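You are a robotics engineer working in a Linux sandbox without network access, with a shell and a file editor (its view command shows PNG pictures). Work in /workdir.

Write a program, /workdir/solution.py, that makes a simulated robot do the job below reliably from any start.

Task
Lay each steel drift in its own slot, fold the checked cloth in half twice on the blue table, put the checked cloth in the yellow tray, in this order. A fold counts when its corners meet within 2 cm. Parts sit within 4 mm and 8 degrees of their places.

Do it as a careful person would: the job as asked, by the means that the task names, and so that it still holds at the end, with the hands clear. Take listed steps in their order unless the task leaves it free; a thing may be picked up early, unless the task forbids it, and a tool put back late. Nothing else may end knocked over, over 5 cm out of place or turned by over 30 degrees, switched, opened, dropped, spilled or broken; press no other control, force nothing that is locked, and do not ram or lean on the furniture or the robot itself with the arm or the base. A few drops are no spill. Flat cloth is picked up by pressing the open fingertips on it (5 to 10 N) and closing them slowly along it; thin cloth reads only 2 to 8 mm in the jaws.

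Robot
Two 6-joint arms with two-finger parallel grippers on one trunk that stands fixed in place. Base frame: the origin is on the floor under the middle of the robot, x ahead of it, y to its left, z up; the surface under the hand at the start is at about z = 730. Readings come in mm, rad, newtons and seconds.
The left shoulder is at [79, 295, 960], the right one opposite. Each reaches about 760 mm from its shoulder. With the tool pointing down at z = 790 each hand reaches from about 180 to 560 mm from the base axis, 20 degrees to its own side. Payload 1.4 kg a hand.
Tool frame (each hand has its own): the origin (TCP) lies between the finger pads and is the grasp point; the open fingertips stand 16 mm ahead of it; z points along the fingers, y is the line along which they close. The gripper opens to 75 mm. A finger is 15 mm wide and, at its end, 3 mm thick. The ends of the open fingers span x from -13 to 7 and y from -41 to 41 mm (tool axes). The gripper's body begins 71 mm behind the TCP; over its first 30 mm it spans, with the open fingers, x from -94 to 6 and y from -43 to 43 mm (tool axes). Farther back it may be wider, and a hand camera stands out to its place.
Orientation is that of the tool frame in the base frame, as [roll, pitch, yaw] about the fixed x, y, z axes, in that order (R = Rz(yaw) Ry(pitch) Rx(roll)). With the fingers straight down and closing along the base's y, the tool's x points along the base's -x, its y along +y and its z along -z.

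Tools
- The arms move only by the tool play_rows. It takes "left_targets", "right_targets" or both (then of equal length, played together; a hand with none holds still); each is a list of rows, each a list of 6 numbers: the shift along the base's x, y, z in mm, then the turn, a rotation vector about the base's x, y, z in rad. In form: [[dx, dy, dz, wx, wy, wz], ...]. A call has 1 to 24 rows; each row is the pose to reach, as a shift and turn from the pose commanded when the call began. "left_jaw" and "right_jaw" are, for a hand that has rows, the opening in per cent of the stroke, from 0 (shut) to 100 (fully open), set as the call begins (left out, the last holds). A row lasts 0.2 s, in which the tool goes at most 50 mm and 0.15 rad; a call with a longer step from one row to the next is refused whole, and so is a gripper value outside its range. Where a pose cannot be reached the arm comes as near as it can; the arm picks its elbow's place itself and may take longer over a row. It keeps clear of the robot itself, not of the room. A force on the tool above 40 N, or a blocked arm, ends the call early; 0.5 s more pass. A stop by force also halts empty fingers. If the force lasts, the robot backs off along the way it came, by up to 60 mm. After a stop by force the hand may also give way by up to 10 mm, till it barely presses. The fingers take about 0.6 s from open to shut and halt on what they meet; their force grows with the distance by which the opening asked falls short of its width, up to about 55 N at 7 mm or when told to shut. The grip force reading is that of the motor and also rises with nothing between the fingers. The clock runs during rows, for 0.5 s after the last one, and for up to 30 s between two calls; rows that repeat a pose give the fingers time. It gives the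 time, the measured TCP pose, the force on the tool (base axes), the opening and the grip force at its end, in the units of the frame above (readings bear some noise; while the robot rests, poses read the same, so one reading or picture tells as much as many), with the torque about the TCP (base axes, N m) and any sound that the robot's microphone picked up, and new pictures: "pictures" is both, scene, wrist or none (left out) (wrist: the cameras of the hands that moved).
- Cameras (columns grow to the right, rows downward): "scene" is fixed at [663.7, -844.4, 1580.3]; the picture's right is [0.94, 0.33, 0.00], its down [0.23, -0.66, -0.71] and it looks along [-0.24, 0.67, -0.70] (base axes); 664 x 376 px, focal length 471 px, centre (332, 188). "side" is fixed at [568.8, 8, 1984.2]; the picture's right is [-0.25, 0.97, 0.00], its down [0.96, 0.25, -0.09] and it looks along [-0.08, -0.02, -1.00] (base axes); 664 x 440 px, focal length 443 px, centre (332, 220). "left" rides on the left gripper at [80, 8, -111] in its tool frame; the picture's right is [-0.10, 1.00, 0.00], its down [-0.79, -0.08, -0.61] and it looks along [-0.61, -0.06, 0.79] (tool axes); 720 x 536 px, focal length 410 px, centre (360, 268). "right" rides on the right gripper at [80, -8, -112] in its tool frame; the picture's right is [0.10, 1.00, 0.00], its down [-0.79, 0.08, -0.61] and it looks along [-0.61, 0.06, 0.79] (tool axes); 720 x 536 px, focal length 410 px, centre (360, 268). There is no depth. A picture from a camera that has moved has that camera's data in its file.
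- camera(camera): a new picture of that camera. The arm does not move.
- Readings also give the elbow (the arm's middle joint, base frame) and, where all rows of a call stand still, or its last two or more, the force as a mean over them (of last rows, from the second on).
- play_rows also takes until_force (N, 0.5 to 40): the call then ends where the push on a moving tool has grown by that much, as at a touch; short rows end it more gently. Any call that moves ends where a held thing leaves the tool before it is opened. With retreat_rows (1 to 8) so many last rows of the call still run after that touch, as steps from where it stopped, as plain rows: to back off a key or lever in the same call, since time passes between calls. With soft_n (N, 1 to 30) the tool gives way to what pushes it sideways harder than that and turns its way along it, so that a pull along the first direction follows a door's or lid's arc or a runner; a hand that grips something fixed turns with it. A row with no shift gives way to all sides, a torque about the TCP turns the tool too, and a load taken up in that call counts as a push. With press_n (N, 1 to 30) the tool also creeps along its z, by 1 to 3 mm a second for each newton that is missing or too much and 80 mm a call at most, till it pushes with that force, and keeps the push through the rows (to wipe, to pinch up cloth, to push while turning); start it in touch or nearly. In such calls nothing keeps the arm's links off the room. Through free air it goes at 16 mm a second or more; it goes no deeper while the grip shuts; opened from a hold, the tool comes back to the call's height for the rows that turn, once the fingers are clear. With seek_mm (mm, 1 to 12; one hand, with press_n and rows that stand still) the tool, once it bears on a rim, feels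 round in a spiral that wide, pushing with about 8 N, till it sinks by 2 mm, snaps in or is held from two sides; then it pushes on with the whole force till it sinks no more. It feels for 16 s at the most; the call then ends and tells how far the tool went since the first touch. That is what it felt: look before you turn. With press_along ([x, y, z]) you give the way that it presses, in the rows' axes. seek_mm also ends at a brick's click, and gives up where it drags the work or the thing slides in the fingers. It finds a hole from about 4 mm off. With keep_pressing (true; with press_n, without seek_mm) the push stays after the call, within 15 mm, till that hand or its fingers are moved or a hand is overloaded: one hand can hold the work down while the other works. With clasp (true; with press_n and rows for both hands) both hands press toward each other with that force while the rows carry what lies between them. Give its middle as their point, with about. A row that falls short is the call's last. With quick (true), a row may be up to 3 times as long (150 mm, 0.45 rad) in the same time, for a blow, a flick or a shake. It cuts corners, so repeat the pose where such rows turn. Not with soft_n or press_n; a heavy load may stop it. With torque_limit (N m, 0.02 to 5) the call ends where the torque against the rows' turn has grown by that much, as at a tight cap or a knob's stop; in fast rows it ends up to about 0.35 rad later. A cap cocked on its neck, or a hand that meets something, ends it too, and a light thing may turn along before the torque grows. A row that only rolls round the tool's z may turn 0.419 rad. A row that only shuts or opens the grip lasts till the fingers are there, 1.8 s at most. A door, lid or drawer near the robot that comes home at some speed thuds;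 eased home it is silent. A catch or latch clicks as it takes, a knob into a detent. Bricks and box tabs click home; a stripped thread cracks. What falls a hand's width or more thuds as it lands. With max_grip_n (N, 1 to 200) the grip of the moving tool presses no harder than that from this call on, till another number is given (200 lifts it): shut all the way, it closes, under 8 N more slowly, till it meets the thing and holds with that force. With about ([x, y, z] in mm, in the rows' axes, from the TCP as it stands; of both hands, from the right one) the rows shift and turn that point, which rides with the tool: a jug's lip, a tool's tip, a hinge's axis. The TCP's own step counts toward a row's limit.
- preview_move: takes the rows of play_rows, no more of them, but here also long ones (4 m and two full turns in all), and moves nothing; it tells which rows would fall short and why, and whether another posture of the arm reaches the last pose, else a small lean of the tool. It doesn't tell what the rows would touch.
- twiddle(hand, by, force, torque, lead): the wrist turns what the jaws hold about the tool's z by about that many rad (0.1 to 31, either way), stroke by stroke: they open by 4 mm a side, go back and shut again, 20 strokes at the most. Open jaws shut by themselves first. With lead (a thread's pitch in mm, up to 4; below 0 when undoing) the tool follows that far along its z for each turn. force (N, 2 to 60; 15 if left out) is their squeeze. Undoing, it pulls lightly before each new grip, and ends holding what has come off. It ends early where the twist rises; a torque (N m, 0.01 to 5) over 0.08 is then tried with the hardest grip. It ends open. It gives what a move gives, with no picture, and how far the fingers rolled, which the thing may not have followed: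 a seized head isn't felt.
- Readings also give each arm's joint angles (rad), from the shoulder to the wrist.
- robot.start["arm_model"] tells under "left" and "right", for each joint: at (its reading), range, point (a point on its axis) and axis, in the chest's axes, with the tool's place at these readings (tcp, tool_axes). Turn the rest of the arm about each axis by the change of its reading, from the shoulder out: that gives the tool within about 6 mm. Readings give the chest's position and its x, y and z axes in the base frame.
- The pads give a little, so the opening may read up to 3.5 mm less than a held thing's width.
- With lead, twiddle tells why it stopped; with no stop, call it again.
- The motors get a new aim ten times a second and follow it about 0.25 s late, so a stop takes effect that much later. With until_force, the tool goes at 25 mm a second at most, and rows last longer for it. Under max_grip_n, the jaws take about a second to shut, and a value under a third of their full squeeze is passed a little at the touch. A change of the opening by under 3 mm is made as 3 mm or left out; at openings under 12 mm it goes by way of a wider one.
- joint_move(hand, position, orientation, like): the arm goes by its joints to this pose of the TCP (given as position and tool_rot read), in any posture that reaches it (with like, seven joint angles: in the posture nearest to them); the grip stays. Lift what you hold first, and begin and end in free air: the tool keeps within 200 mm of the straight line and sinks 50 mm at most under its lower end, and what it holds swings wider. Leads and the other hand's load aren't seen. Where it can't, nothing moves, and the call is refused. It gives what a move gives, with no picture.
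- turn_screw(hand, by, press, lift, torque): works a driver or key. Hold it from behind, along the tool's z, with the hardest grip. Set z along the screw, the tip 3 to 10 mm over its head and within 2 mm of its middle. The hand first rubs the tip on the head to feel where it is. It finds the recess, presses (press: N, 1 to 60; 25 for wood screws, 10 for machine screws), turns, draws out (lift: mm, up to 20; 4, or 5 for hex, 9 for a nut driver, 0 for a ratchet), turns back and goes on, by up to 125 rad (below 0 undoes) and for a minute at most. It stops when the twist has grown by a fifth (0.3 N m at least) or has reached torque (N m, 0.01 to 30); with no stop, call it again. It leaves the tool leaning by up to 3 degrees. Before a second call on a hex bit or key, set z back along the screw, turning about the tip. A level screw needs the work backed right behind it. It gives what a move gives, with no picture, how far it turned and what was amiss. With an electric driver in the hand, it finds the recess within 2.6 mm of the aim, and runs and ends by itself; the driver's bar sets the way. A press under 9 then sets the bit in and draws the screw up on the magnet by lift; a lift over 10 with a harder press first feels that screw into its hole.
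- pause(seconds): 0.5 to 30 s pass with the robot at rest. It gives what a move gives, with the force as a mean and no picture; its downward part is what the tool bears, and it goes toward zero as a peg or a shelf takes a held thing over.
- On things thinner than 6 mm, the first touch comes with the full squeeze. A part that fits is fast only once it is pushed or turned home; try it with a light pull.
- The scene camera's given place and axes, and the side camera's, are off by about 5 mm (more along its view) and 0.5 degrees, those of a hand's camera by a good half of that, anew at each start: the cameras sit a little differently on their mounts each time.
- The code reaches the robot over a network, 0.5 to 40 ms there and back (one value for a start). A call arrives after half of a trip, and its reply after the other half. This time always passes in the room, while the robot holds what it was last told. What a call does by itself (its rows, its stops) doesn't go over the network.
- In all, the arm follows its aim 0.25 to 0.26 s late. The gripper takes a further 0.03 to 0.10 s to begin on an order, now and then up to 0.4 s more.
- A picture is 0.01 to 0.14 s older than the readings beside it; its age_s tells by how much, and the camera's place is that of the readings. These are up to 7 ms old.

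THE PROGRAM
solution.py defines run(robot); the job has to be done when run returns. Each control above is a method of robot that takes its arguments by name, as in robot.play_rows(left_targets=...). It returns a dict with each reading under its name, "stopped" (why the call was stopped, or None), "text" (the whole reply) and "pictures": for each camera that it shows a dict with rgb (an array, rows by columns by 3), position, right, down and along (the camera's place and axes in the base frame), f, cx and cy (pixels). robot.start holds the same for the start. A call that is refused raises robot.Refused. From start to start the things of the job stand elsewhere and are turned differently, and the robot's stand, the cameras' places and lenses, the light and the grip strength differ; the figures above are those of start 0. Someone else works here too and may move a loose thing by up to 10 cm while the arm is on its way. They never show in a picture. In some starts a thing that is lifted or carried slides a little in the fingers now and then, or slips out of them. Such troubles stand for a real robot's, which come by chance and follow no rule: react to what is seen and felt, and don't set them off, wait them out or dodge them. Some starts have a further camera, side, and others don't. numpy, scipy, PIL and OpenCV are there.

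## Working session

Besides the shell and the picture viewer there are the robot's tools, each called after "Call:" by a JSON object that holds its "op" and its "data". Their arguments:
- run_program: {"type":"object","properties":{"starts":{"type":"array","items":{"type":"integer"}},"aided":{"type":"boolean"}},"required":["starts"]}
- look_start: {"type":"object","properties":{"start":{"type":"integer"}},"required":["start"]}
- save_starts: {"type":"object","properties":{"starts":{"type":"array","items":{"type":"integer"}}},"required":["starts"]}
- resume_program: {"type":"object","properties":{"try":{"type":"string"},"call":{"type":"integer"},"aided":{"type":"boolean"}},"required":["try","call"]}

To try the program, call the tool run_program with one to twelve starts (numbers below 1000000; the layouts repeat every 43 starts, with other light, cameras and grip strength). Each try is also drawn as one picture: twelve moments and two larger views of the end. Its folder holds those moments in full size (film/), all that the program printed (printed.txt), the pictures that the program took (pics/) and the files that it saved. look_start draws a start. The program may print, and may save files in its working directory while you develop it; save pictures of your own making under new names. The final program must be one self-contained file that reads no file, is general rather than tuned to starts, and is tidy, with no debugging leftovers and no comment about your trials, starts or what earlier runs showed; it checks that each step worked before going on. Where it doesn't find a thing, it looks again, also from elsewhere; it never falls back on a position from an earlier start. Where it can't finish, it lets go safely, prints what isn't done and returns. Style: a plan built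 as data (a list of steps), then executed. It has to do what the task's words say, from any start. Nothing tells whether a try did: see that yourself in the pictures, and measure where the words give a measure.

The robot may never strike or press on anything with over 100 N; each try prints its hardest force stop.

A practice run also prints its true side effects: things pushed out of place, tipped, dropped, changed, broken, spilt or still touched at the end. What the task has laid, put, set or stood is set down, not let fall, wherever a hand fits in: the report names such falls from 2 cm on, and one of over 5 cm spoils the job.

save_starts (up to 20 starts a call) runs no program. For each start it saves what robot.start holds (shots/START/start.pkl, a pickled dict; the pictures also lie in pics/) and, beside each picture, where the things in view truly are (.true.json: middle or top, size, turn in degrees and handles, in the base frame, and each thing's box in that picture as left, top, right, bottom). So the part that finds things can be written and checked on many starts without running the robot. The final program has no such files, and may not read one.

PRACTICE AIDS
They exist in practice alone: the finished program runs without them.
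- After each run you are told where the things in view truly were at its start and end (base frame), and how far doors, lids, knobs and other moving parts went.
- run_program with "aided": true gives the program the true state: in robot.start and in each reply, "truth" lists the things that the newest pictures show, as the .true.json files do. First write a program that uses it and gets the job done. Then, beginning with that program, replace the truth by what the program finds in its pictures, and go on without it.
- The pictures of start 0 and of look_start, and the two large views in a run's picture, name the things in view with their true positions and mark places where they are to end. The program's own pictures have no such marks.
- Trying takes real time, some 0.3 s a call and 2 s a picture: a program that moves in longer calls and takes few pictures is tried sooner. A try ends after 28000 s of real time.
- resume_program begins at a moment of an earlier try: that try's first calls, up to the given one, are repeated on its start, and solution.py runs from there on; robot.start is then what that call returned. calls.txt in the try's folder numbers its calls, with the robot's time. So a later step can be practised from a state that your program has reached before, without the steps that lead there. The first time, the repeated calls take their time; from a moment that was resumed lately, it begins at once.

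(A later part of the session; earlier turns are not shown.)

```bash
cd /workdir && sed -n 1,420p solution.py
```

```text
import copy
import itertools
import re
from collections import namedtuple

import cv2
import numpy as np
from scipy.ndimage import gaussian_filter1d
from scipy.optimize import least_squares
from scipy.spatial.transform import Rotation

TABLE = 730.0
UP = np.array([0.0, 0.0, 1.0])


class Trouble(Exception):
    """A step cannot be finished."""


# ---------------------------------------------------------------- geometry

def rot(vector):
    return cv2.Rodrigues(np.asarray(vector, float))[0]


def rotvec(matrix):
    return Rotation.from_matrix(matrix).as_rotvec()


def norm(v):
    return np.linalg.norm(v, axis=-1)


def unit(v):
    return np.asarray(v, float) / (norm(v)[..., None] + 1e-12)


def heading(v):
    return np.arctan2(v[1], v[0])


def toward(angle):
    return np.array([np.cos(angle), np.sin(angle)])


def wrap(angle, period=2 * np.pi):
    return (angle + period / 2) % period - period / 2


def at(xy, z):
    return np.array([xy[0], xy[1], z], float)


class Pose:
    """A frame: origin p and axes in the columns of R."""

    def __init__(self, p, R):
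        self.p, self.R = np.array(p, float), np.array(R, float)

    def __call__(self, points):
        return np.asarray(points, float) @ self.R.T + self.p

    def __mul__(self, other):
        return Pose(self(other.p), self.R @ other.R)

    def inv(self):
        return Pose(-self.R.T @ self.p, self.R.T)

    def moved(self, step):
        """Shifted by step[:3] and turned by step[3:], both in the outer axes."""
        return Pose(self.p + step[:3], rot(step[3:]) @ self.R)

    def shifted(self, shift):
        return Pose(self.p + shift, self.R)

    def step_to(self, other):
        return np.r_[other.p - self.p, rotvec(other.R @ self.R.T)]

    @property
    def yaw(self):
        return heading(self.R[:, 0])


def flat_pose(p, yaw):
    return Pose(p, rot(UP * yaw))


# ---------------------------------------------------------------- pictures

def blur(image, sigma):
    return cv2.GaussianBlur(image, (0, 0), sigma)


def masked_blur(image, weight, sigma):
    return blur(image * weight, sigma) / (blur(weight, sigma) + 1e-4)


def disk(radius):
    return cv2.getStructuringElement(cv2.MORPH_ELLIPSE, (2 * radius + 1,) * 2)


def sample(image, uv, border=cv2.BORDER_CONSTANT):
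    uv = np.asarray(uv, np.float32)
    out = cv2.remap(image, uv.reshape(len(uv), -1, 2), None, cv2.INTER_LINEAR, borderMode=border)
    return out.reshape(uv.shape[:-1] + image.shape[2:])


def fill(mask, uv, value=1):
    """Paint the convex hull of image points."""
    hull = cv2.convexHull(np.clip(uv * 8, -3e4, 3e4).astype(np.int32).reshape(-1, 2))
    cv2.fillConvexPoly(mask, hull, value, shift=3)
    return mask


class View:
    """A picture with its pinhole camera."""

    def __init__(self, picture):
        u, _, vt = np.linalg.svd(np.array([picture[k] for k in ("right", "down", "along")], float).T)
        self.pose = Pose(picture["position"], u @ vt)
        self.f = picture["f"]
        self.centre = np.array([picture["cx"], picture["cy"]]) - 0.5
        self.rgb = np.asarray(picture["rgb"])[..., :3]
        self.log = np.log(blur(self.rgb.astype(np.float32), 0.7) + 8)
        self.hidden = self.blank()

    def blank(self):
        return np.zeros(self.rgb.shape[:2], np.uint8)

    def seen_from(self, pose):
        view = copy.copy(self)
        view.pose = pose
        return view

    def project(self, points):
        q = (np.asarray(points, float) - self.pose.p) @ self.pose.R
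        return self.f * q[..., :2] / np.maximum(q[..., 2:], 5.0) + self.centre

    def hit(self, uv, z):
        """Where the rays through these pixels meet the level plane at height z."""
        uv = np.asarray(uv, float)
        ray = np.concatenate([(uv - self.centre) / self.f, np.ones(uv.shape[:-1] + (1,))], -1) @ self.pose.R.T
        return self.pose.p + ray * (z - self.pose.p[2]) / np.minimum(ray[..., 2:], -1e-3)

    def shows(self, points, hidden=None):
        free = (self.hidden if hidden is None else hidden) == 0
        return sample(free.astype(np.float32), self.project(points)) > 0.99


# ---------------------------------------------------------------- fitting models to edges

def pieces(a, b, length):
    """The line from a to b, cut into pieces of about this length."""
    t = np.linspace(0, 1, max(1, round(norm(np.subtract(b, a)) / length)) + 1)[:, None]
    points = np.asarray(a) * (1 - t) + np.asarray(b) * t
    return np.stack([points[:-1], points[1:]], 1)


def normals(segments):
    along = unit(segments[:, 1] - segments[:, 0])
    return np.c_[-along[:, 1], along[:, 0]]


def edge_strength(view, segments, polarity, reach):
    """Contrast (0 to 1) across each segment, at half-pixel offsets along its normal."""
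    offsets = np.arange(-2 * reach - 2, 2 * reach + 3) / 2
    t = np.linspace(0.1, 0.9, 7)[None, :, None]
    line = segments[:, None, 0] * (1 - t) + segments[:, None, 1] * t
    uv = line[:, :, None] + offsets[None, None, :, None] * normals(segments)[:, None, None]
    profile = sample(view.log, uv, cv2.BORDER_REPLICATE).mean(1)
    slope = profile[:, 4:] - profile[:, :-4]
    contrast = np.sqrt((slope ** 2).mean(2))
    contrast[slope.mean(2) * polarity[:, None] < 0] = 0
    return contrast / (contrast + 0.08)


def fit_edges(view, outline, place, sigma, rounds=3, search=1.0):
    """Fit a model's edges to a picture.

    outline(x) gives the visible edge pieces and their polarity, place(x, pieces) their pixels;
    x starts at zero with standard deviations sigma. Returns x, its covariance, and the pieces
    with the contrast found on each.
    """
    rng = np.random.default_rng(0)
    sigma = np.asarray(sigma, float)
    x = np.zeros(len(sigma))
    for turn in range(rounds + 1):
        edges, polarity = outline(x * sigma)
        if len(edges) < 4:
            return x * sigma, np.diag(sigma ** 2), edges, np.zeros(len(edges))
        segments = place(x * sigma, edges)
        n = normals(segments)
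        jac = np.stack([((place((x + 0.01 * e) * sigma, edges) - segments).mean(1) * n).sum(1) / 0.01
                        for e in np.eye(len(x))], 1)
        spread = search * 0.35 ** turn if turn < rounds else 0.0
        width = spread * np.median(norm(jac))
        reach = int(np.clip(3 * spread * np.percentile(norm(jac), 90), 4, 60))
        strength = edge_strength(view, segments, polarity, reach)
        weight = np.clip(norm(segments[:, 1] - segments[:, 0]) / 14, 0, 1.5)
        rows = np.arange(len(edges))

        def index(offset):
            return np.clip(np.rint(2 * (offset + reach)).astype(int), 0, 4 * reach)

        step, cloud = np.zeros(len(x)), np.eye(len(x)) * spread ** 2
        for k in range(9 if width > 0.5 else 0):
            soft = gaussian_filter1d(strength ** 2, max(1.0, 0.5 * width * 0.7 ** k), axis=1)
            trials = step + rng.standard_normal((500 if k else 3000, len(x))) @ np.linalg.cholesky(cloud).T
            trials[0] = step
            score = soft[rows, index(trials @ jac.T)] @ weight - 0.1 * ((x + trials) ** 2).sum(1)
            best = trials[np.argsort(-score)[:25]]
            step = best[0]
            cloud = 1.3 * (best - step).T @ (best - step) / 25 + 1e-9 * np.eye(len(x))
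        offsets = np.arange(-2 * reach, 2 * reach + 1) / 2
        for window in (1.5, 1.2, 1.0, 1.0):
            near = np.exp(-0.5 * ((offsets - (jac @ step)[:, None]) / window) ** 2)
            contrast = 0.08 * strength / (1 - strength)
            peak = np.clip((contrast * near).argmax(1), 1, 4 * reach - 1)
            for _ in range(2):
                peak = np.clip(peak + np.sign(contrast[rows, peak + 1] - contrast[rows, peak - 1]).astype(int)
                               * (contrast[rows, peak] < np.maximum(contrast[rows, peak + 1], contrast[rows, peak - 1])),
                               1, 4 * reach - 1)
            a, b, c = (contrast[rows, peak + i] for i in (-1, 0, 1))
            target = offsets[peak] + 0.5 * np.clip((c - a) / (2 * np.maximum(2 * b - a - c, 1e-6)), -1, 1)
            trust = 8 * weight * strength[rows, peak] ** 2 / (1 + ((target - jac @ step) / window) ** 2) ** 2
            information = jac.T @ (jac * trust[:, None]) + np.eye(len(x))
            step = np.linalg.solve(information, jac.T @ (trust * target) - x)
        x = x + step
    found = strength[rows, index(jac @ step)]
    return x * sigma, np.linalg.inv(information) * np.outer(sigma, sigma), edges, found


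# ---------------------------------------------------------------- the table top as a reference

CELL = 2.0
PLAN_VIEW = np.dstack(np.meshgrid(np.arange(120, 980, CELL), np.arange(-700, 700, CELL), TABLE,
                                  indexing="ij")).astype(np.float32)
TABLE_SIZE = np.array([580.0, 1000.0])


def cell_of(points):
    """Column and row in the plan view."""
    return ((np.asarray(points)[..., :2] - PLAN_VIEW[0, 0, :2]) / CELL)[..., ::-1]


def point_of(cells):
    return np.asarray(cells, float)[..., ::-1] * CELL + PLAN_VIEW[0, 0, :2]


def warmth(log):
    """Red against blue: shows the table's stains and ignores shadows."""
    return log[..., 0] - log[..., 2]


def smooth_part(view, scale):
    """Pixels away from sharp edges, and so from the things on the table."""
    light = blur(view.log.mean(2), scale)
    slope = np.hypot(cv2.Sobel(light, cv2.CV_32F, 1, 0), cv2.Sobel(light, cv2.CV_32F, 0, 1)) / 8
    sharp = cv2.morphologyEx((slope > 0.035).astype(np.uint8), cv2.MORPH_CLOSE, disk(round(5 * scale)))
    return ((cv2.dilate(sharp, disk(round(2 * scale))) | view.hidden) == 0).astype(np.float32)


def shift_of_stains(slope, ray):
    """How the tint seen along each ray answers to a shift and turn of the camera."""
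    slope = np.c_[slope, -(slope * ray[:, :2]).sum(1) / ray[:, 2]]
    return np.c_[slope, np.cross(ray, slope)]


Fix = namedtuple("Fix", "pose covariance agreement scene_tilt")


class Table:
    """The table top as the scene camera shows it. Hand cameras are located against its stains."""

    def __init__(self, scene):
        self.eye = scene.pose
        tint = sample(warmth(scene.log), scene.project(PLAN_VIEW))
        xs, ys = PLAN_VIEW[:, 0, 0], PLAN_VIEW[0, :, 1]
        far = self.wall(xs, np.median(tint[:, abs(ys) < 300], 1), 740)
        self.far_corner = np.array([far, self.wall(ys, np.median(tint[abs(xs - far + 80) < 60], 0), 380)])
        self.near_corner = self.far_corner - TABLE_SIZE
        self.top = self.holds(PLAN_VIEW, 12)
        self.tint = np.median(tint[self.top & (PLAN_VIEW[..., 1] > -250)])
        self.sum, self.weight = np.zeros_like(tint), np.zeros_like(tint)
        self.add(scene)

    @staticmethod
    def wall(places, tint, beyond):
        rise = gaussian_filter1d(tint, 2, order=1)
        return places[np.argmax(rise * (places > beyond))]

    def holds(self, points, margin=0.0):
        xy = np.asarray(points)[..., :2]
        return ((xy > self.near_corner + margin) & (xy < self.far_corner - margin)).all(-1)

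    def add(self, scene):
        """Take in the bare table that this picture shows."""
        uv = scene.project(PLAN_VIEW)
        tint, light = sample(warmth(scene.log), uv), sample(scene.log.mean(2), uv)
        other = (blur(tint, 1.5) > self.tint + 0.3) | (light < np.median(light[self.top]) - 0.6)
        other = cv2.morphologyEx(other.astype(np.uint8), cv2.MORPH_OPEN, disk(2))
        other = cv2.dilate(cv2.morphologyEx(other, cv2.MORPH_CLOSE, disk(8)), disk(4))
        bare = self.top & (other == 0) & (sample(smooth_part(scene, 0.6), uv) > 0.9)
        _, labels, stats, _ = cv2.connectedComponentsWithStats(bare.astype(np.uint8))
        bare &= stats[labels, cv2.CC_STAT_AREA] > 400
        self.sum += tint * bare
        self.weight += bare

    def locate(self, view, sigma):
        """The camera pose at which the picture agrees with the table, or None."""
        tint, usable = blur(warmth(view.log), 1.2), smooth_part(view, 1.4)
        seen = np.argwhere(sample(usable, view.project(PLAN_VIEW[::8, ::8])) * self.weight[::8, ::8]) * 8
        if len(seen) < 30:
            return None
        low, high = np.maximum(seen.min(0) - 24, 0), seen.max(0) + 24
        box = np.s_[low[0]:high[0], low[1]:high[1]]
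        points, known = PLAN_VIEW[box], self.weight[box] > 0
        stains = self.sum[box] / np.maximum(self.weight[box], 1)
        prior = np.diag(1 / np.asarray(sigma, float) ** 2)
        x = np.zeros(6)
        for scale in [8] * 5 * int(sigma[0] > 8) + [4, 4, 4, 2, 2, 1, 1, 1]:
            pose = view.pose.moved(x)
            uv = view.seen_from(pose).project(points)
            ray = points - pose.p.astype(np.float32)
            both = (known & (sample(usable, uv) > 0.9) & (-ray[..., 2] > 0.35 * norm(ray))).astype(np.float32)

            def shrink(image):
                return cv2.resize(image, None, fx=1 / scale, fy=1 / scale, interpolation=cv2.INTER_AREA)

            weight = shrink(both)
            use = weight > 0.5
            if use.sum() < 25:
                return None
            a, b = (shrink(image * both) / (weight + 1e-6) for image in (sample(tint, uv), stains))
            fine_a, fine_b = masked_blur(a, weight, 1.2), masked_blur(b, weight, 1.2)
            a, b = fine_a - masked_blur(a, weight, 6), fine_b - masked_blur(b, weight, 6)
            gain = np.median(abs(b[use])) / (np.median(abs(a[use])) + 1e-9)
            error = a * gain - b
            local = masked_blur(error ** 2, weight, 2.5)[use]
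            noise = np.median(local) + 1e-9
            fit = 1 / (1 + (local / noise / 2) ** 2)
            slope = np.stack(np.gradient((fine_a * gain + fine_b) / 2, CELL * scale), -1)[use]
            ray = shrink(ray)[use]
            jac = shift_of_stains(slope, ray)
            trust = fit / noise / 25
            information = jac.T @ (jac * trust[:, None]) + prior
            x = x + np.linalg.solve(information, jac.T @ (error[use] * trust) - prior @ x)
        a, b = a[use], b[use]
        agreement = (fit * a * b).sum() / np.sqrt((fit * a * a).sum() * (fit * b * b).sum() + 1e-18)
        covariance = np.linalg.inv(information)
        tilt = -shift_of_stains(slope, ray + pose.p - self.eye.p)[:, 3:5]
        tilt = np.c_[tilt, error[use]]
        tilt -= jac @ np.linalg.solve(information - 0.99 * prior, jac.T @ (tilt * trust[:, None]))
        return Fix(view.pose.moved(x), covariance, agreement, tilt[:, :2].T @ (tilt * trust[:, None]))


# ---------------------------------------------------------------- the arms

STROKE = 75.0
TIP = np.array([0.0, 0.0, 16.0])
FINGER = np.array([[-49.3, 1.89, -34.87], [-5.2, -0.4, 15.4], [5.42, 0.43, 15.76], [6.21, 2.39, 15.83],
                   [6.49, 7.14, -11.96], [7.23, 23.52, -52.97], [4.9, 23.6, -61.3]])
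HAND = np.array([[x, y, z] for y in (-1, 1) for x, y, z in (
    (0, 42 * y, 16), (5, 55 * y, -58), (-94, 46 * y, -71), (-94, 46 * y, -110), (100, 32 * y, -100),
    (100, 32 * y, -135), (-85, 38 * y, -200), (-5, 38 * y, -200))])
JOINTS = [0, 1, 3, 4, 5, 6]
JOINT_PLAY = np.array([0.003, 0.011, 0.006, 0.004, 0.004, 0.004])
WIGGLE = np.array([0.5, 1.2, -1.2, 0.7, 0.7, 0.7])
JOINT_STIFFNESS = np.array([75.0, 75.0, 75.0, 15.0, 15.0, 15.0]) * 1000


def hand_pose(p, yaw=0.0, tilt=0.0):
    """Fingers down, closing across the heading yaw, their tips swung along it by tilt."""
    return Pose(p, rot(UP * yaw) @ rot([0, -tilt, 0]) @ np.diag([-1.0, 1.0, -1.0]))


def tips_at(p, yaw=0.0, tilt=0.0):
    pose = hand_pose(p, yaw, tilt)
    return pose.shifted(-pose.R @ TIP)


PARKED = {"left": hand_pose([250, 340, 930]), "right": hand_pose([205, -275, 930], 1.35)}


def finger(side, opening):
    return (FINGER + [0, opening / 2, 0]) * [1, side, 1]


def cross_matrix(v):
    return np.array([[0, -v[2], v[1]], [v[2], 0, -v[0]], [-v[1], v[0], 0]])


class Arm:
    """One arm. Its poses are true ones, in the table's frame: the readings are corrected
    by a model of the joints' errors that is learnt from the hand camera's pictures."""

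    def __init__(self, name, start):
        self.name, self.side = name, 1 if name == "left" else -1
        model = start["arm_model"][name]
        chest = Pose(start["chest position"], np.array(start["chest axes"]).T)
        self.rest, self.limits = np.array(model["at"])[JOINTS], np.array(model["range"])[JOINTS].T
        self.points, self.axes = chest(model["point"])[JOINTS], unit(np.array(model["axis"])[JOINTS] @ chest.R.T)
        u, _, vt = np.linalg.svd(np.array(model["tool_axes"]).T)
        self.tool = chest * Pose(model["tcp"], u @ vt)
        self.fixes, self.finger_fits, self.load = [], [], 0.0
        self.learn()
        self.parked = self.joints_for(PARKED[name], 0.15)
        self.take(start)
        self.aim, self.aim_known = self.read, True
        self.drawn_mount = self.mount = self.read.inv() * View(start["pictures"][name]).pose

    def take(self, reply):
        self.read = Pose(reply[self.name + "_position"],
                         Rotation.from_euler("xyz", reply[self.name + "_tool_rot"]).as_matrix())
        self.q = self.solve(self.read, np.array(reply[self.name + "_joint angles"])[JOINTS])[0]
        self.opening = reply[self.name + "_gripper_width"]
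        self.force = np.array(reply[self.name + "_ft_force"])

    def forward(self, q):
        """The tool's pose as it would be read, and its Jacobian."""
```

```bash
cd /workdir && sed -n 420,860p solution.py
```

```text
        """The tool's pose as it would be read, and its Jacobian."""
        link, points, axes = Pose(np.zeros(3), np.eye(3)), [], []
        for point, axis, angle in zip(self.points, self.axes, q - self.rest):
            points.append(link(point))
            axes.append(link.R @ axis)
            turn = rot(axis * angle)
            link = link * Pose(point - turn @ point, turn)
        tool = link * self.tool
        return tool, np.vstack([np.cross(axes, tool.p - points).T, np.transpose(axes)])

    def solve(self, pose, q, correct=False):
        scale = np.array([1, 1, 1, 200, 200, 200])
        for _ in range(25):
            tool, jac = self.forward(q)
            miss = (tool.moved(self.error(q)) if correct else tool).step_to(pose) * scale
            if norm(miss) < 0.03:
                break
            jac = jac * scale[:, None]
            step = np.linalg.solve(jac.T @ jac + 30 * np.eye(6), jac.T @ miss)
            q = q + step * min(1, 0.5 / abs(step).max())
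            q[2] = max(q[2], 0.1)
        return q, norm(miss)

    def joints_for(self, pose, bend=0.3):
        """Joint readings that truly give this pose, or None if it is out of reach."""
        swing = heading(pose.p - self.points[0])
        twist = wrap(swing - heading(pose.R[:, 1]) + np.pi / 2)
        guess = np.array([-self.side * swing, 0.7, 1.3, 1.1, np.pi / 2, -self.side * twist])
        q, miss = self.solve(pose, guess, True)
        inside = (q > self.limits[0] + 0.05).all() and (q < self.limits[1] - 0.05).all()
        return q if miss < 1 and inside and q[2] > bend and self.gap_to_body(q) > min(20 + 45 * bend, 34) else None

    def gap_to_body(self, q):
        """How far camera and gripper keep off the arm's own foot and the beam that it stands on."""
        points = [[ahead, across, back] for across in (-38, 38) for ahead, back in ((0, 10), (0, -50), (0, -110), (-66, -66))]
        x, y, z = self.forward(q)[0](points + [[80, 8 * self.side, -111]]).T
        beam = np.hypot(np.maximum(x - 160, 0), np.maximum(abs(z - 815) - 20, 0))
        foot = np.hypot(x - self.points[0][0], y - self.points[0][1]) - 65 + np.maximum(z - 1000, 0)
        return min(beam.min(), foot.min())

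    def bend(self, q, force):
        """How much farther the soft joints must be told to go for the tool to push with this force."""
        return self.forward(q)[1][:3].T @ (force + UP * self.load) / JOINT_STIFFNESS

    def error_terms(self, q):
        """Unit causes of error: those that hold everywhere, and those near this posture only."""
        tool, jac = self.forward(q)
        frame = np.eye(6)
        frame[:3, 3:] = -cross_matrix(tool.p - [500, 0, TABLE])
        growth = np.r_[tool.p - [500, 0, TABLE], 0, 0, 0][:, None]
        return np.hstack([0.04 * jac, 0.04 * jac * jac[2] / 500, frame * [12, 12, 3, 0.006, 0.006, 0.012],
                          0.01 * growth, np.kron(np.diag([2, 0.006]), tool.R)]), 0.003 * jac

    @staticmethod
    def nearness(a, b):
        return np.exp(-((a[:, None] - b[None]) ** 2).sum(2) / 0.6)

    def learn(self):
        """Fit the errors to the pictures so far, as a Gaussian process."""
        fixes = self.fixes[:8] + self.fixes[8:][-24:]
        self.known = np.array([q for q, _, _ in fixes]).reshape(-1, 6)
        self.wide, self.near = np.zeros((0, 25)), np.zeros((0, 6))
        errors, noise = np.zeros((len(fixes), 6)), np.zeros((6 * len(fixes),) * 2)
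        for i, (q, camera, covariance) in enumerate(fixes):
            wide, near = self.error_terms(q)
            self.wide, self.near = np.vstack([self.wide, wide]), np.vstack([self.near, near])
            tool = camera * self.mount.inv()
            errors[i] = self.forward(q)[0].step_to(tool)
            lever = np.eye(6)
            lever[:3, 3:] = -cross_matrix(tool.p - camera.p)
            noise[6 * i:6 * i + 6, 6 * i:6 * i + 6] = (4 * lever @ covariance @ lever.T
                                                       + np.diag([0.4] * 3 + [0.0015] * 3) ** 2)
        local = np.kron(self.nearness(self.known, self.known), np.ones((6, 6))) * (self.near @ self.near.T)
        self.weights = np.linalg.solve(self.wide @ self.wide.T + local + noise, errors.ravel())

    def error(self, q):
        wide, near = self.error_terms(q)
        local = np.repeat(self.nearness(q[None], self.known)[0], 6) * self.weights
        return wide @ (self.wide.T @ self.weights) + near @ (self.near.T @ local)

    @property
    def pose(self):
        return self.read.moved(self.error(self.q))

    def view(self, picture):
        """This hand's picture, with the gripper marked as hidden."""
        view = View(picture).seen_from(self.mount)
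        for side in (-1, 1):
            fill(view.hidden, view.project(np.vstack([finger(side, self.opening),
                                                      [[-45, side * (self.opening / 2 + 30), -62]]])))
        fill(view.hidden, view.project([[x, y, z] for x, z in ((7, -66), (-60, -37), (7, -100))
                                        for y in (-75, 75)]))
        view.hidden = cv2.dilate(view.hidden, disk(4))
        return view.seen_from(self.pose * self.mount)

    def find_mount(self, view):
        """Find how the camera sits on the hand, from the outline of the open fingers."""
        edges, polarity = [], []
        for side in (-1, 1):
            corners = finger(side, self.opening)
            for a, b, count in zip(corners, corners[1:], (4, 1, 1, 3, 4)):
                edges += list(pieces(a, b, norm(b - a) / count))
                polarity += [-side] * count
        edges = np.array(edges)

        def mount(x):
            return self.drawn_mount * Pose(x[:3], rot(x[3:]))

        step, _, _, found = fit_edges(view, lambda x: (edges, np.array(polarity)),
                                      lambda x, e: view.seen_from(mount(x)).project(e),
                                      [2.5, 2.5, 6] + [0.005] * 3)
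        if np.percentile(found, 25) > 0.4:
            self.finger_fits.append(step)
            self.mount = mount(np.median(self.finger_fits, axis=0))


class Rig:
    """The robot: moves its arms in true coordinates and takes located pictures."""

    def __init__(self, robot):
        self.robot = robot
        self.left, self.right = self.arms = [Arm(name, robot.start) for name in ("left", "right")]
        self.table, self.pictures = None, {}

    def play(self, paths, jaw=None, **options):
        """Play poses (as read) for each arm, leaving out any that it falls short of. Returns why it stopped, or None."""
        count = max(len(path) for path in paths.values())
        queue = [{arm: path[min(i, len(path) - 1)] for arm, path in paths.items()} for i in range(count)]
        skip = 1
        while queue:
            steps = {arm: arm.aim.step_to(pose) for arm, pose in queue[0].items()}
            longest = max(max(norm(step[:3]) / 48, norm(step[3:]) / 0.145) for step in steps.values())
            parts = int(longest / (3 if options.get("quick") else 1)) + 1
            rows = [{arm: arm.aim.moved(step * k / parts) for arm, step in steps.items()} for k in range(1, parts)]
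            bridge = len(rows)
            rows = (rows + queue)[:24]
            call = {}
            for arm in paths:
                call[arm.name + "_targets"] = [arm.aim.step_to(row[arm]).tolist() for row in rows]
                arm.aim = rows[-1][arm]
                if jaw is not None:
                    call[arm.name + "_jaw"] = float(np.clip(100 * jaw / STROKE, 0, 100))
            reply = self.robot.play_rows(**call, **options)
            self.pictures = reply["pictures"]
            short = re.search(r"out of reach.*?row (\d+)", reply["text"])
            for arm in self.arms:
                arm.take(reply)
                if reply["stopped"] or short:
                    arm.aim, arm.aim_known = arm.read if arm in paths else arm.aim, False
            if reply["stopped"]:
                return reply["stopped"]
            queue = queue[max((int(short[1]) if short else len(rows)) - bridge, skip):]
            skip = 2 * skip if short else 1
        return None

    def move(self, goals, pace=35.0, hold=0, force=0.0, **options):
        """Take each arm through its list of true poses, all in step, at pace mm a row, pushing with force."""
        stops = {}
        for arm, poses in goals.items():
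            joints = [arm.joints_for(pose, 0.15) for pose in poses]
            if any(q is None for q in joints):
                raise Trouble(f"a pose is out of the {arm.name} arm's reach")
            stops[arm] = [arm.solve(arm.aim, arm.q)[0]]
            lag = stops[arm][0] - arm.q - arm.bend(arm.q, force)
            for before, q in zip([arm.q] + joints, joints):
                way = np.sign(q - before)
                keep = (abs(q - before) < 0.0015) | ((abs(q - before) < 0.05) & (lag * way > JOINT_PLAY))
                lag = np.where(keep, lag, way * JOINT_PLAY)
                stops[arm].append(q + lag + arm.bend(q, force))
        paths = {arm: [] for arm in goals}
        for leg in range(len(stops[arm]) - 1):
            def between(arm, t):
                return arm.forward(stops[arm][leg] * (1 - t) + stops[arm][leg + 1] * t)[0]

            count = 1
            for arm in goals:
                poses = [between(arm, t) for t in np.linspace(0, 1, 5)]
                steps = np.array([a.step_to(b) for a, b in zip(poses, poses[1:])])
                count = max(count, 4 * norm(steps[:, :3]).max() / pace, 4 * norm(steps[:, 3:]).max() / max(0.13, pace / 380))
            for arm in goals:
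                paths[arm] += [between(arm, t) for t in np.linspace(0, 1, int(np.ceil(count)) + 1)[1:]]
        return self.play({arm: path + path[-1:] * hold for arm, path in paths.items()}, **options)

    def press(self, goals, force, rows=4, **options):
        """Push at these poses with this force: a vector, or one for each arm."""
        paths, forces = {}, force if isinstance(force, dict) else dict.fromkeys(goals, force)
        for arm, pose in goals.items():
            force = forces[arm]
            q = arm.joints_for(pose, 0.15)
            if q is None:
                raise Trouble(f"a pose is out of the {arm.name} arm's reach")
            friction = JOINT_PLAY * np.clip((arm.bend(q, force) - arm.bend(q, 0)) / 0.01, -1, 1)
            start, end = arm.solve(arm.aim, arm.q)[0], q + arm.bend(q, force) + friction
            paths[arm] = [arm.forward(start + (end - start) * t)[0] for t in np.arange(1, rows + 1) / rows]
        return self.play({arm: path + path[-1:] for arm, path in paths.items()}, **options)

    def overhang(self, pose):
        """How far the hand at this pose is too near the far wall and the left one."""
        return np.maximum(pose(HAND)[:, :2].max(0) - self.table.far_corner + [22, 18], 0)

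    def reaches(self, arm, *poses, bend=0.55, slack=0):
        """Whether these poses are in reach and off the walls; half shut fingers leave some slack at the left one."""
        return all((self.overhang(pose) <= [0, slack]).all() and arm.joints_for(pose, bend) is not None for pose in poses)

    def way(self, arm, start, a, goal):
        """Poses from start (joints a) to goal that keep the fingers near the straight line and the hand off the walls."""
        b = arm.joints_for(goal, 0.15)
        if b is None:
            raise Trouble(f"a pose is out of the {arm.name} arm's reach")
        poses = []
        for t in np.linspace(0, 1, int(max(norm(goal.p - start.p) / 60, abs(b - a).max() / 0.35)) + 2)[1:-1]:
            q = a + (b - a) * t
            swung = arm.forward(q)[0].moved(arm.error(q))
            straight = Pose(start.p + (goal.p - start.p) * t, swung.R)
            choices = [straight, Pose(at(swung.p, straight.p[2]), swung.R)]
            choices += [straight.shifted([out, 0, 0]) for out in (20, 40, 60, 90)]
            choices = [pose.shifted(-at(self.overhang(pose), 0)) for pose in choices]
            poses += [pose for pose in choices if arm.joints_for(pose, 0.2) is not None][:1]
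        return poses + [goal], b

    def travel(self, arm, *stops, **options):
        poses, q = [arm.pose], arm.q
        for stop in stops:
            leg, q = self.way(arm, poses[-1], q, stop)
            poses += leg
        return self.move({arm: poses[1:]}, **options)

    def settle(self, goals, within=1.0, tries=3):
        """Work against the joints' friction till each arm is at its goal."""
        for _ in range(tries):
            misses = {arm: arm.pose.step_to(goal) for arm, goal in goals.items()}
            off = {arm: [goals[arm]] for arm, miss in misses.items()
                   if norm(miss[:3]) > within or norm(miss[3:]) > 0.01 * within}
            if not off:
                return
            self.move(off, hold=1)

    def stay(self, arms, rows, **options):
        return self.play({arm: [arm.aim] * rows for arm in arms}, **options)

    def find_aim(self, *arms):
        """A stop leaves an arm commanded to some pose near its reading: come to that from both sides to learn it."""
        arms, readings = [arm for arm in arms if not arm.aim_known], []
        for way in (0.03, -0.03) * bool(arms):
            self.play({arm: [arm.forward(arm.solve(arm.aim, arm.q)[0] + way * WIGGLE)[0]] * 2 + [arm.aim] * 3 for arm in arms})
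            readings.append([arm.q for arm in arms])
        for arm, joints in zip(arms, zip(*readings)):
            arm.aim, arm.aim_known = arm.forward(np.mean(joints, 0))[0], True

    def put_down(self, arm):
        """Lower whatever this hand holds till it rests, let go and rise."""
        if 1 < arm.opening < 25:
            depth = max(arm.pose(TIP)[2] - TABLE - 2, 1)
            self.play({arm: [arm.aim.shifted(-UP * down) for down in np.linspace(0, depth, int(depth / 10) + 2)[1:]]},
                      until_force=12)
            arm.load = 0.0
            self.stay([arm], 4, jaw=35)
            self.play({arm: [arm.aim.shifted(UP * rise) for rise in (15, 35, 60)]})

    def park(self, *arms):
        self.move({arm: [PARKED[arm.name].moved(arm.error(arm.parked))] for arm in arms})
        self.find_aim(*arms)

    def scene(self):
        view = View(self.robot.camera(camera="scene")["pictures"]["scene"])
        return view.seen_from(self.table.eye) if self.table else view

    def snap(self, arm):
        self.stay([arm], 1, pictures="wrist")
        return arm.view(self.pictures[arm.name])

    def look(self, arm):
        """A picture of this hand's camera, located against the table where that shows."""
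        view = self.snap(arm)
        if arm.opening > 70 and len(arm.finger_fits) < 5:
            arm.find_mount(view)
            view = arm.view(self.pictures[arm.name])
        return self.place(arm, arm.q, view)

    def look_at(self, arm, target, focus, yaws=(0.0, -0.5, 0.5, -1.0, 1.0)):
        """Look with the target at the point focus of the tool's frame. None if no such pose is in reach."""
        for tilts in ((0.1, 0.0, 0.2, -0.1), (0.3, -0.2, 0.4, -0.3, 0.5)):
            for yaw in yaws:
                for tilt in tilts:
                    pose = hand_pose(target, yaw, tilt)
                    pose = pose.shifted(-pose.R @ focus)
                    if self.reaches(arm, pose):
                        self.travel(arm, pose, jaw=STROKE)
                        self.find_aim(arm)
                        return self.look(arm)
        return None

    def place(self, arm, q, view):
        rough = len(arm.fixes) < 3
        fix = self.table.locate(view, [30] * 3 + [0.08] * 3 if rough else [6] * 3 + [0.02] * 3)
        if rough and fix and fix.agreement < 0.9:
            fix = self.table.locate(view.seen_from(fix.pose), [30] * 3 + [0.08] * 3)
        view.fix = fix if fix and fix.agreement > 0.82 else None
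        if view.fix:
            arm.fixes.append((q, fix.pose, fix.covariance))
            arm.learn()
            view.pose = arm.forward(q)[0].moved(arm.error(q)) * arm.mount
        return view


# ---------------------------------------------------------------- getting to know the arms

def calibrate(rig):
    """Map the table, then let both hands look at it from several sides to learn their true poses."""
    rig.park(*rig.arms)
    scene = rig.scene()
    table = rig.table = Table(scene)
    near, middle = table.near_corner[0], table.far_corner[1] - TABLE_SIZE[1] / 2
    looks = {rig.left: [(500, 250, 900, 0.0, 0.2), (near + 90, middle + 230, 880, 0.0, 0.0),
                        (near + 170, middle + 400, 880, -0.9, 0.0), (near + 190, middle + 130, 880, 0.9, 0.0),
                        (560, 200, 820, -0.3, 0.4)],
             rig.right: [(500, -250, 900, 0.0, 0.2), (400, 0, 880, 0.9, 0.0), (380, -230, 860, 1.8, 0.0),
                         (560, -130, 820, 0.3, 0.4)]}
    taken = []
    for arm, places in looks.items():
        for *p, yaw, tilt in places:
            pose = hand_pose(p, yaw, tilt)
            if arm.joints_for(pose) is not None:
                rig.move({arm: [pose]}, jaw=STROKE)
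                taken.append((arm, arm.q, rig.look(arm)))
        rig.park(arm)
    for _ in range(3):
        tilt = sum((view.fix.scene_tilt for _, _, view in taken if view.fix), np.eye(2, 3) / 0.01 ** 2)
        shift = at(-np.mean([arm.error(q) for arm, q, _ in taken], 0), 0)
        scene.pose = scene.pose.moved(np.r_[shift, 2 * np.linalg.solve(tilt[:, :2], tilt[:, 2]), 0])
        rig.table = Table(scene)
        for arm in rig.arms:
            arm.fixes = []
        for arm, q, view in sorted(taken, key=lambda look: look[2].fix is None):
            view.pose = view.pose.shifted(shift)
            if not view.fix and arm.fixes:
                view.pose = arm.forward(q)[0].moved(arm.error(q)) * arm.mount
            rig.place(arm, q, view)
    for arm in rig.arms:
        if len(arm.fixes) < 2:
            raise Trouble(f"the {arm.name} hand's camera cannot find the table")


# ---------------------------------------------------------------- finding the board and the drifts

Drift = namedtuple("Drift", "name length pin slot")
DRIFTS = [Drift("tiny", 62, 2.5, -96), Drift("stubby", 84, 3.3, -48), Drift("short", 106, 4.1, 0),
          Drift("medium", 128, 5.1, 48), Drift("long", 150, 5.7, 96)]
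HEX_CORNER, HEX_FLAT, PIN_LENGTH = 9.24, 8.0, 24.2
SLOT_FLOOR, SLOT_DEPTH = TABLE + 16.0, 8.0
BOARD_SIZE = np.array([168.0, 227.0])


def brackets():
    """The edges and the solid blocks of the brackets that form the slots, in the board's frame."""
    edges, blocks = [], []
    for drift in DRIFTS:
        end = drift.length / 2 + 1.4
        plan = np.array([(18, -14), (end + 4, -14), (end + 4, 14), (18, 14),
                         (18, 10), (end, 10), (end, -10), (18, -10)])
        for side in (-1, 1):
            low, high = (np.c_[plan * [side, 1] + [0, drift.slot], np.full(8, z)] for z in (0, SLOT_DEPTH))
            for k in range(8):
                edges += [*pieces(low[k - 1], low[k], 14), *pieces(high[k - 1], high[k], 14), [low[k], high[k]]]
            blocks += [np.vstack([low[k], high[k]]) for k in ([0, 1, 6, 7], [1, 2, 5, 6], [2, 3, 4, 5])]
    return np.array(edges), np.array(blocks)


BRACKET_EDGES, BRACKET_BLOCKS = brackets()


def spot_board(table, scene):
    """The board's rough pose: where a fixed picture best matches the pattern of its brackets."""
    light = sample(scene.log.mean(2), scene.project(PLAN_VIEW + np.float32([0, 0, SLOT_FLOOR + 6 - TABLE])))
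    light = light - blur(light, 4)
    best = (0.0, None)
    for yaw in np.radians(np.arange(-180, 180, 3)):
        pattern = np.zeros((141, 141), np.float32)
        for block in flat_pose([0, 0, 0], yaw)(BRACKET_BLOCKS):
            fill(pattern, block[:, 1::-1] / CELL + 70)
        match = cv2.matchTemplate(light, blur(pattern, 1) - blur(pattern, 4), cv2.TM_CCOEFF_NORMED)
        _, score, _, cell = cv2.minMaxLoc(match * table.top[70:-70, 70:-70])
        if score > best[0]:
            best = (score, flat_pose(at(point_of(np.add(cell, 70)), SLOT_FLOOR), yaw))
    return best


def fit_board(view, board, sigma, hidden=None):
    """Shift and turn the camera till the brackets fit. Returns its pose, the covariance and the contrast."""
    edges, blocks = board(BRACKET_EDGES), board(BRACKET_BLOCKS)

    def outline(x):
        seen = view.seen_from(view.pose.moved(x))
        solid = view.blank()
        for block in seen.project(blocks):
            fill(solid, block)
        segments = seen.project(edges)
        inner, outer = (sample(solid.astype(np.float32), segments.mean(1) + side * normals(segments))
                        for side in (1.8, -1.8))
        use = (abs(inner - outer) > 0.95) & seen.shows(edges, hidden).all(1)
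        use &= norm(segments[:, 1] - segments[:, 0]) > 4
        return edges[use], (inner - outer)[use]

    step, covariance, _, found = fit_edges(view, outline, lambda x, e: view.seen_from(view.pose.moved(x)).project(e),
                                           sigma)
    return view.pose.moved(step), covariance, found.mean() if len(found) > 25 else 0.0


def drift_corners(drift):
    """Rings of six corners along the drift; its x axis points to the pin."""
    half, turn = drift.length / 2, np.arange(6) * np.pi / 3
    rings = [(-half, 0.75), (3 - half, 1), (half - PIN_LENGTH - 6, 1), (half - PIN_LENGTH, 0.65)]
    return np.array([np.c_[np.full(6, x), HEX_CORNER * scale * np.cos(turn), HEX_CORNER * scale * np.sin(turn)]
                     for x, scale in rings])


def drift_edges(drift, eye):
    """The edges of a drift that show from the point eye, given in its own frame."""
    rings, half = drift_corners(drift), drift.length / 2
    outward = np.cross(np.roll(rings[:-1], -1, 1) - rings[:-1], rings[1:] - rings[:-1])
    front = np.vstack([[eye[0] < -half] * 6, ((eye - rings[:-1]) * outward).sum(2) > 0,
                       [eye[0] > half - PIN_LENGTH] * 6])
    edges = [[rings[i, k], rings[i, (k + 1) % 6]] for i in range(4) for k in range(6) if front[i:i + 2, k].any()]
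    for i in range(3):
        for k in range(6):
            if front[i + 1, k] or front[i + 1, k - 1]:
                edges += list(pieces(rings[i, k], rings[i + 1, k], 14))
    turn = np.arctan2(eye[2], eye[1]) + np.arange(-2, 7) * np.pi / 4
    tip = np.c_[np.full(9, half), drift.pin * np.cos(turn), drift.pin * np.sin(turn)]
    for k in (0, 4):
        edges += list(pieces(tip[k] - [PIN_LENGTH - 3, 0, 0], tip[k], 11))
    return np.array(edges + [tip[k:k + 2] for k in range(8 if eye[0] > half else 4)])


def cover(view, drift, pose, mask):
    """Paint a drift's outline into a mask of this picture."""
    rings = drift_corners(drift)
    return fill(mask, view.project(pose(np.vstack([*rings, rings[3] + [PIN_LENGTH, 0, 0]]))))


Sighting = namedtuple("Sighting", "drift pose contrast evidence")
```

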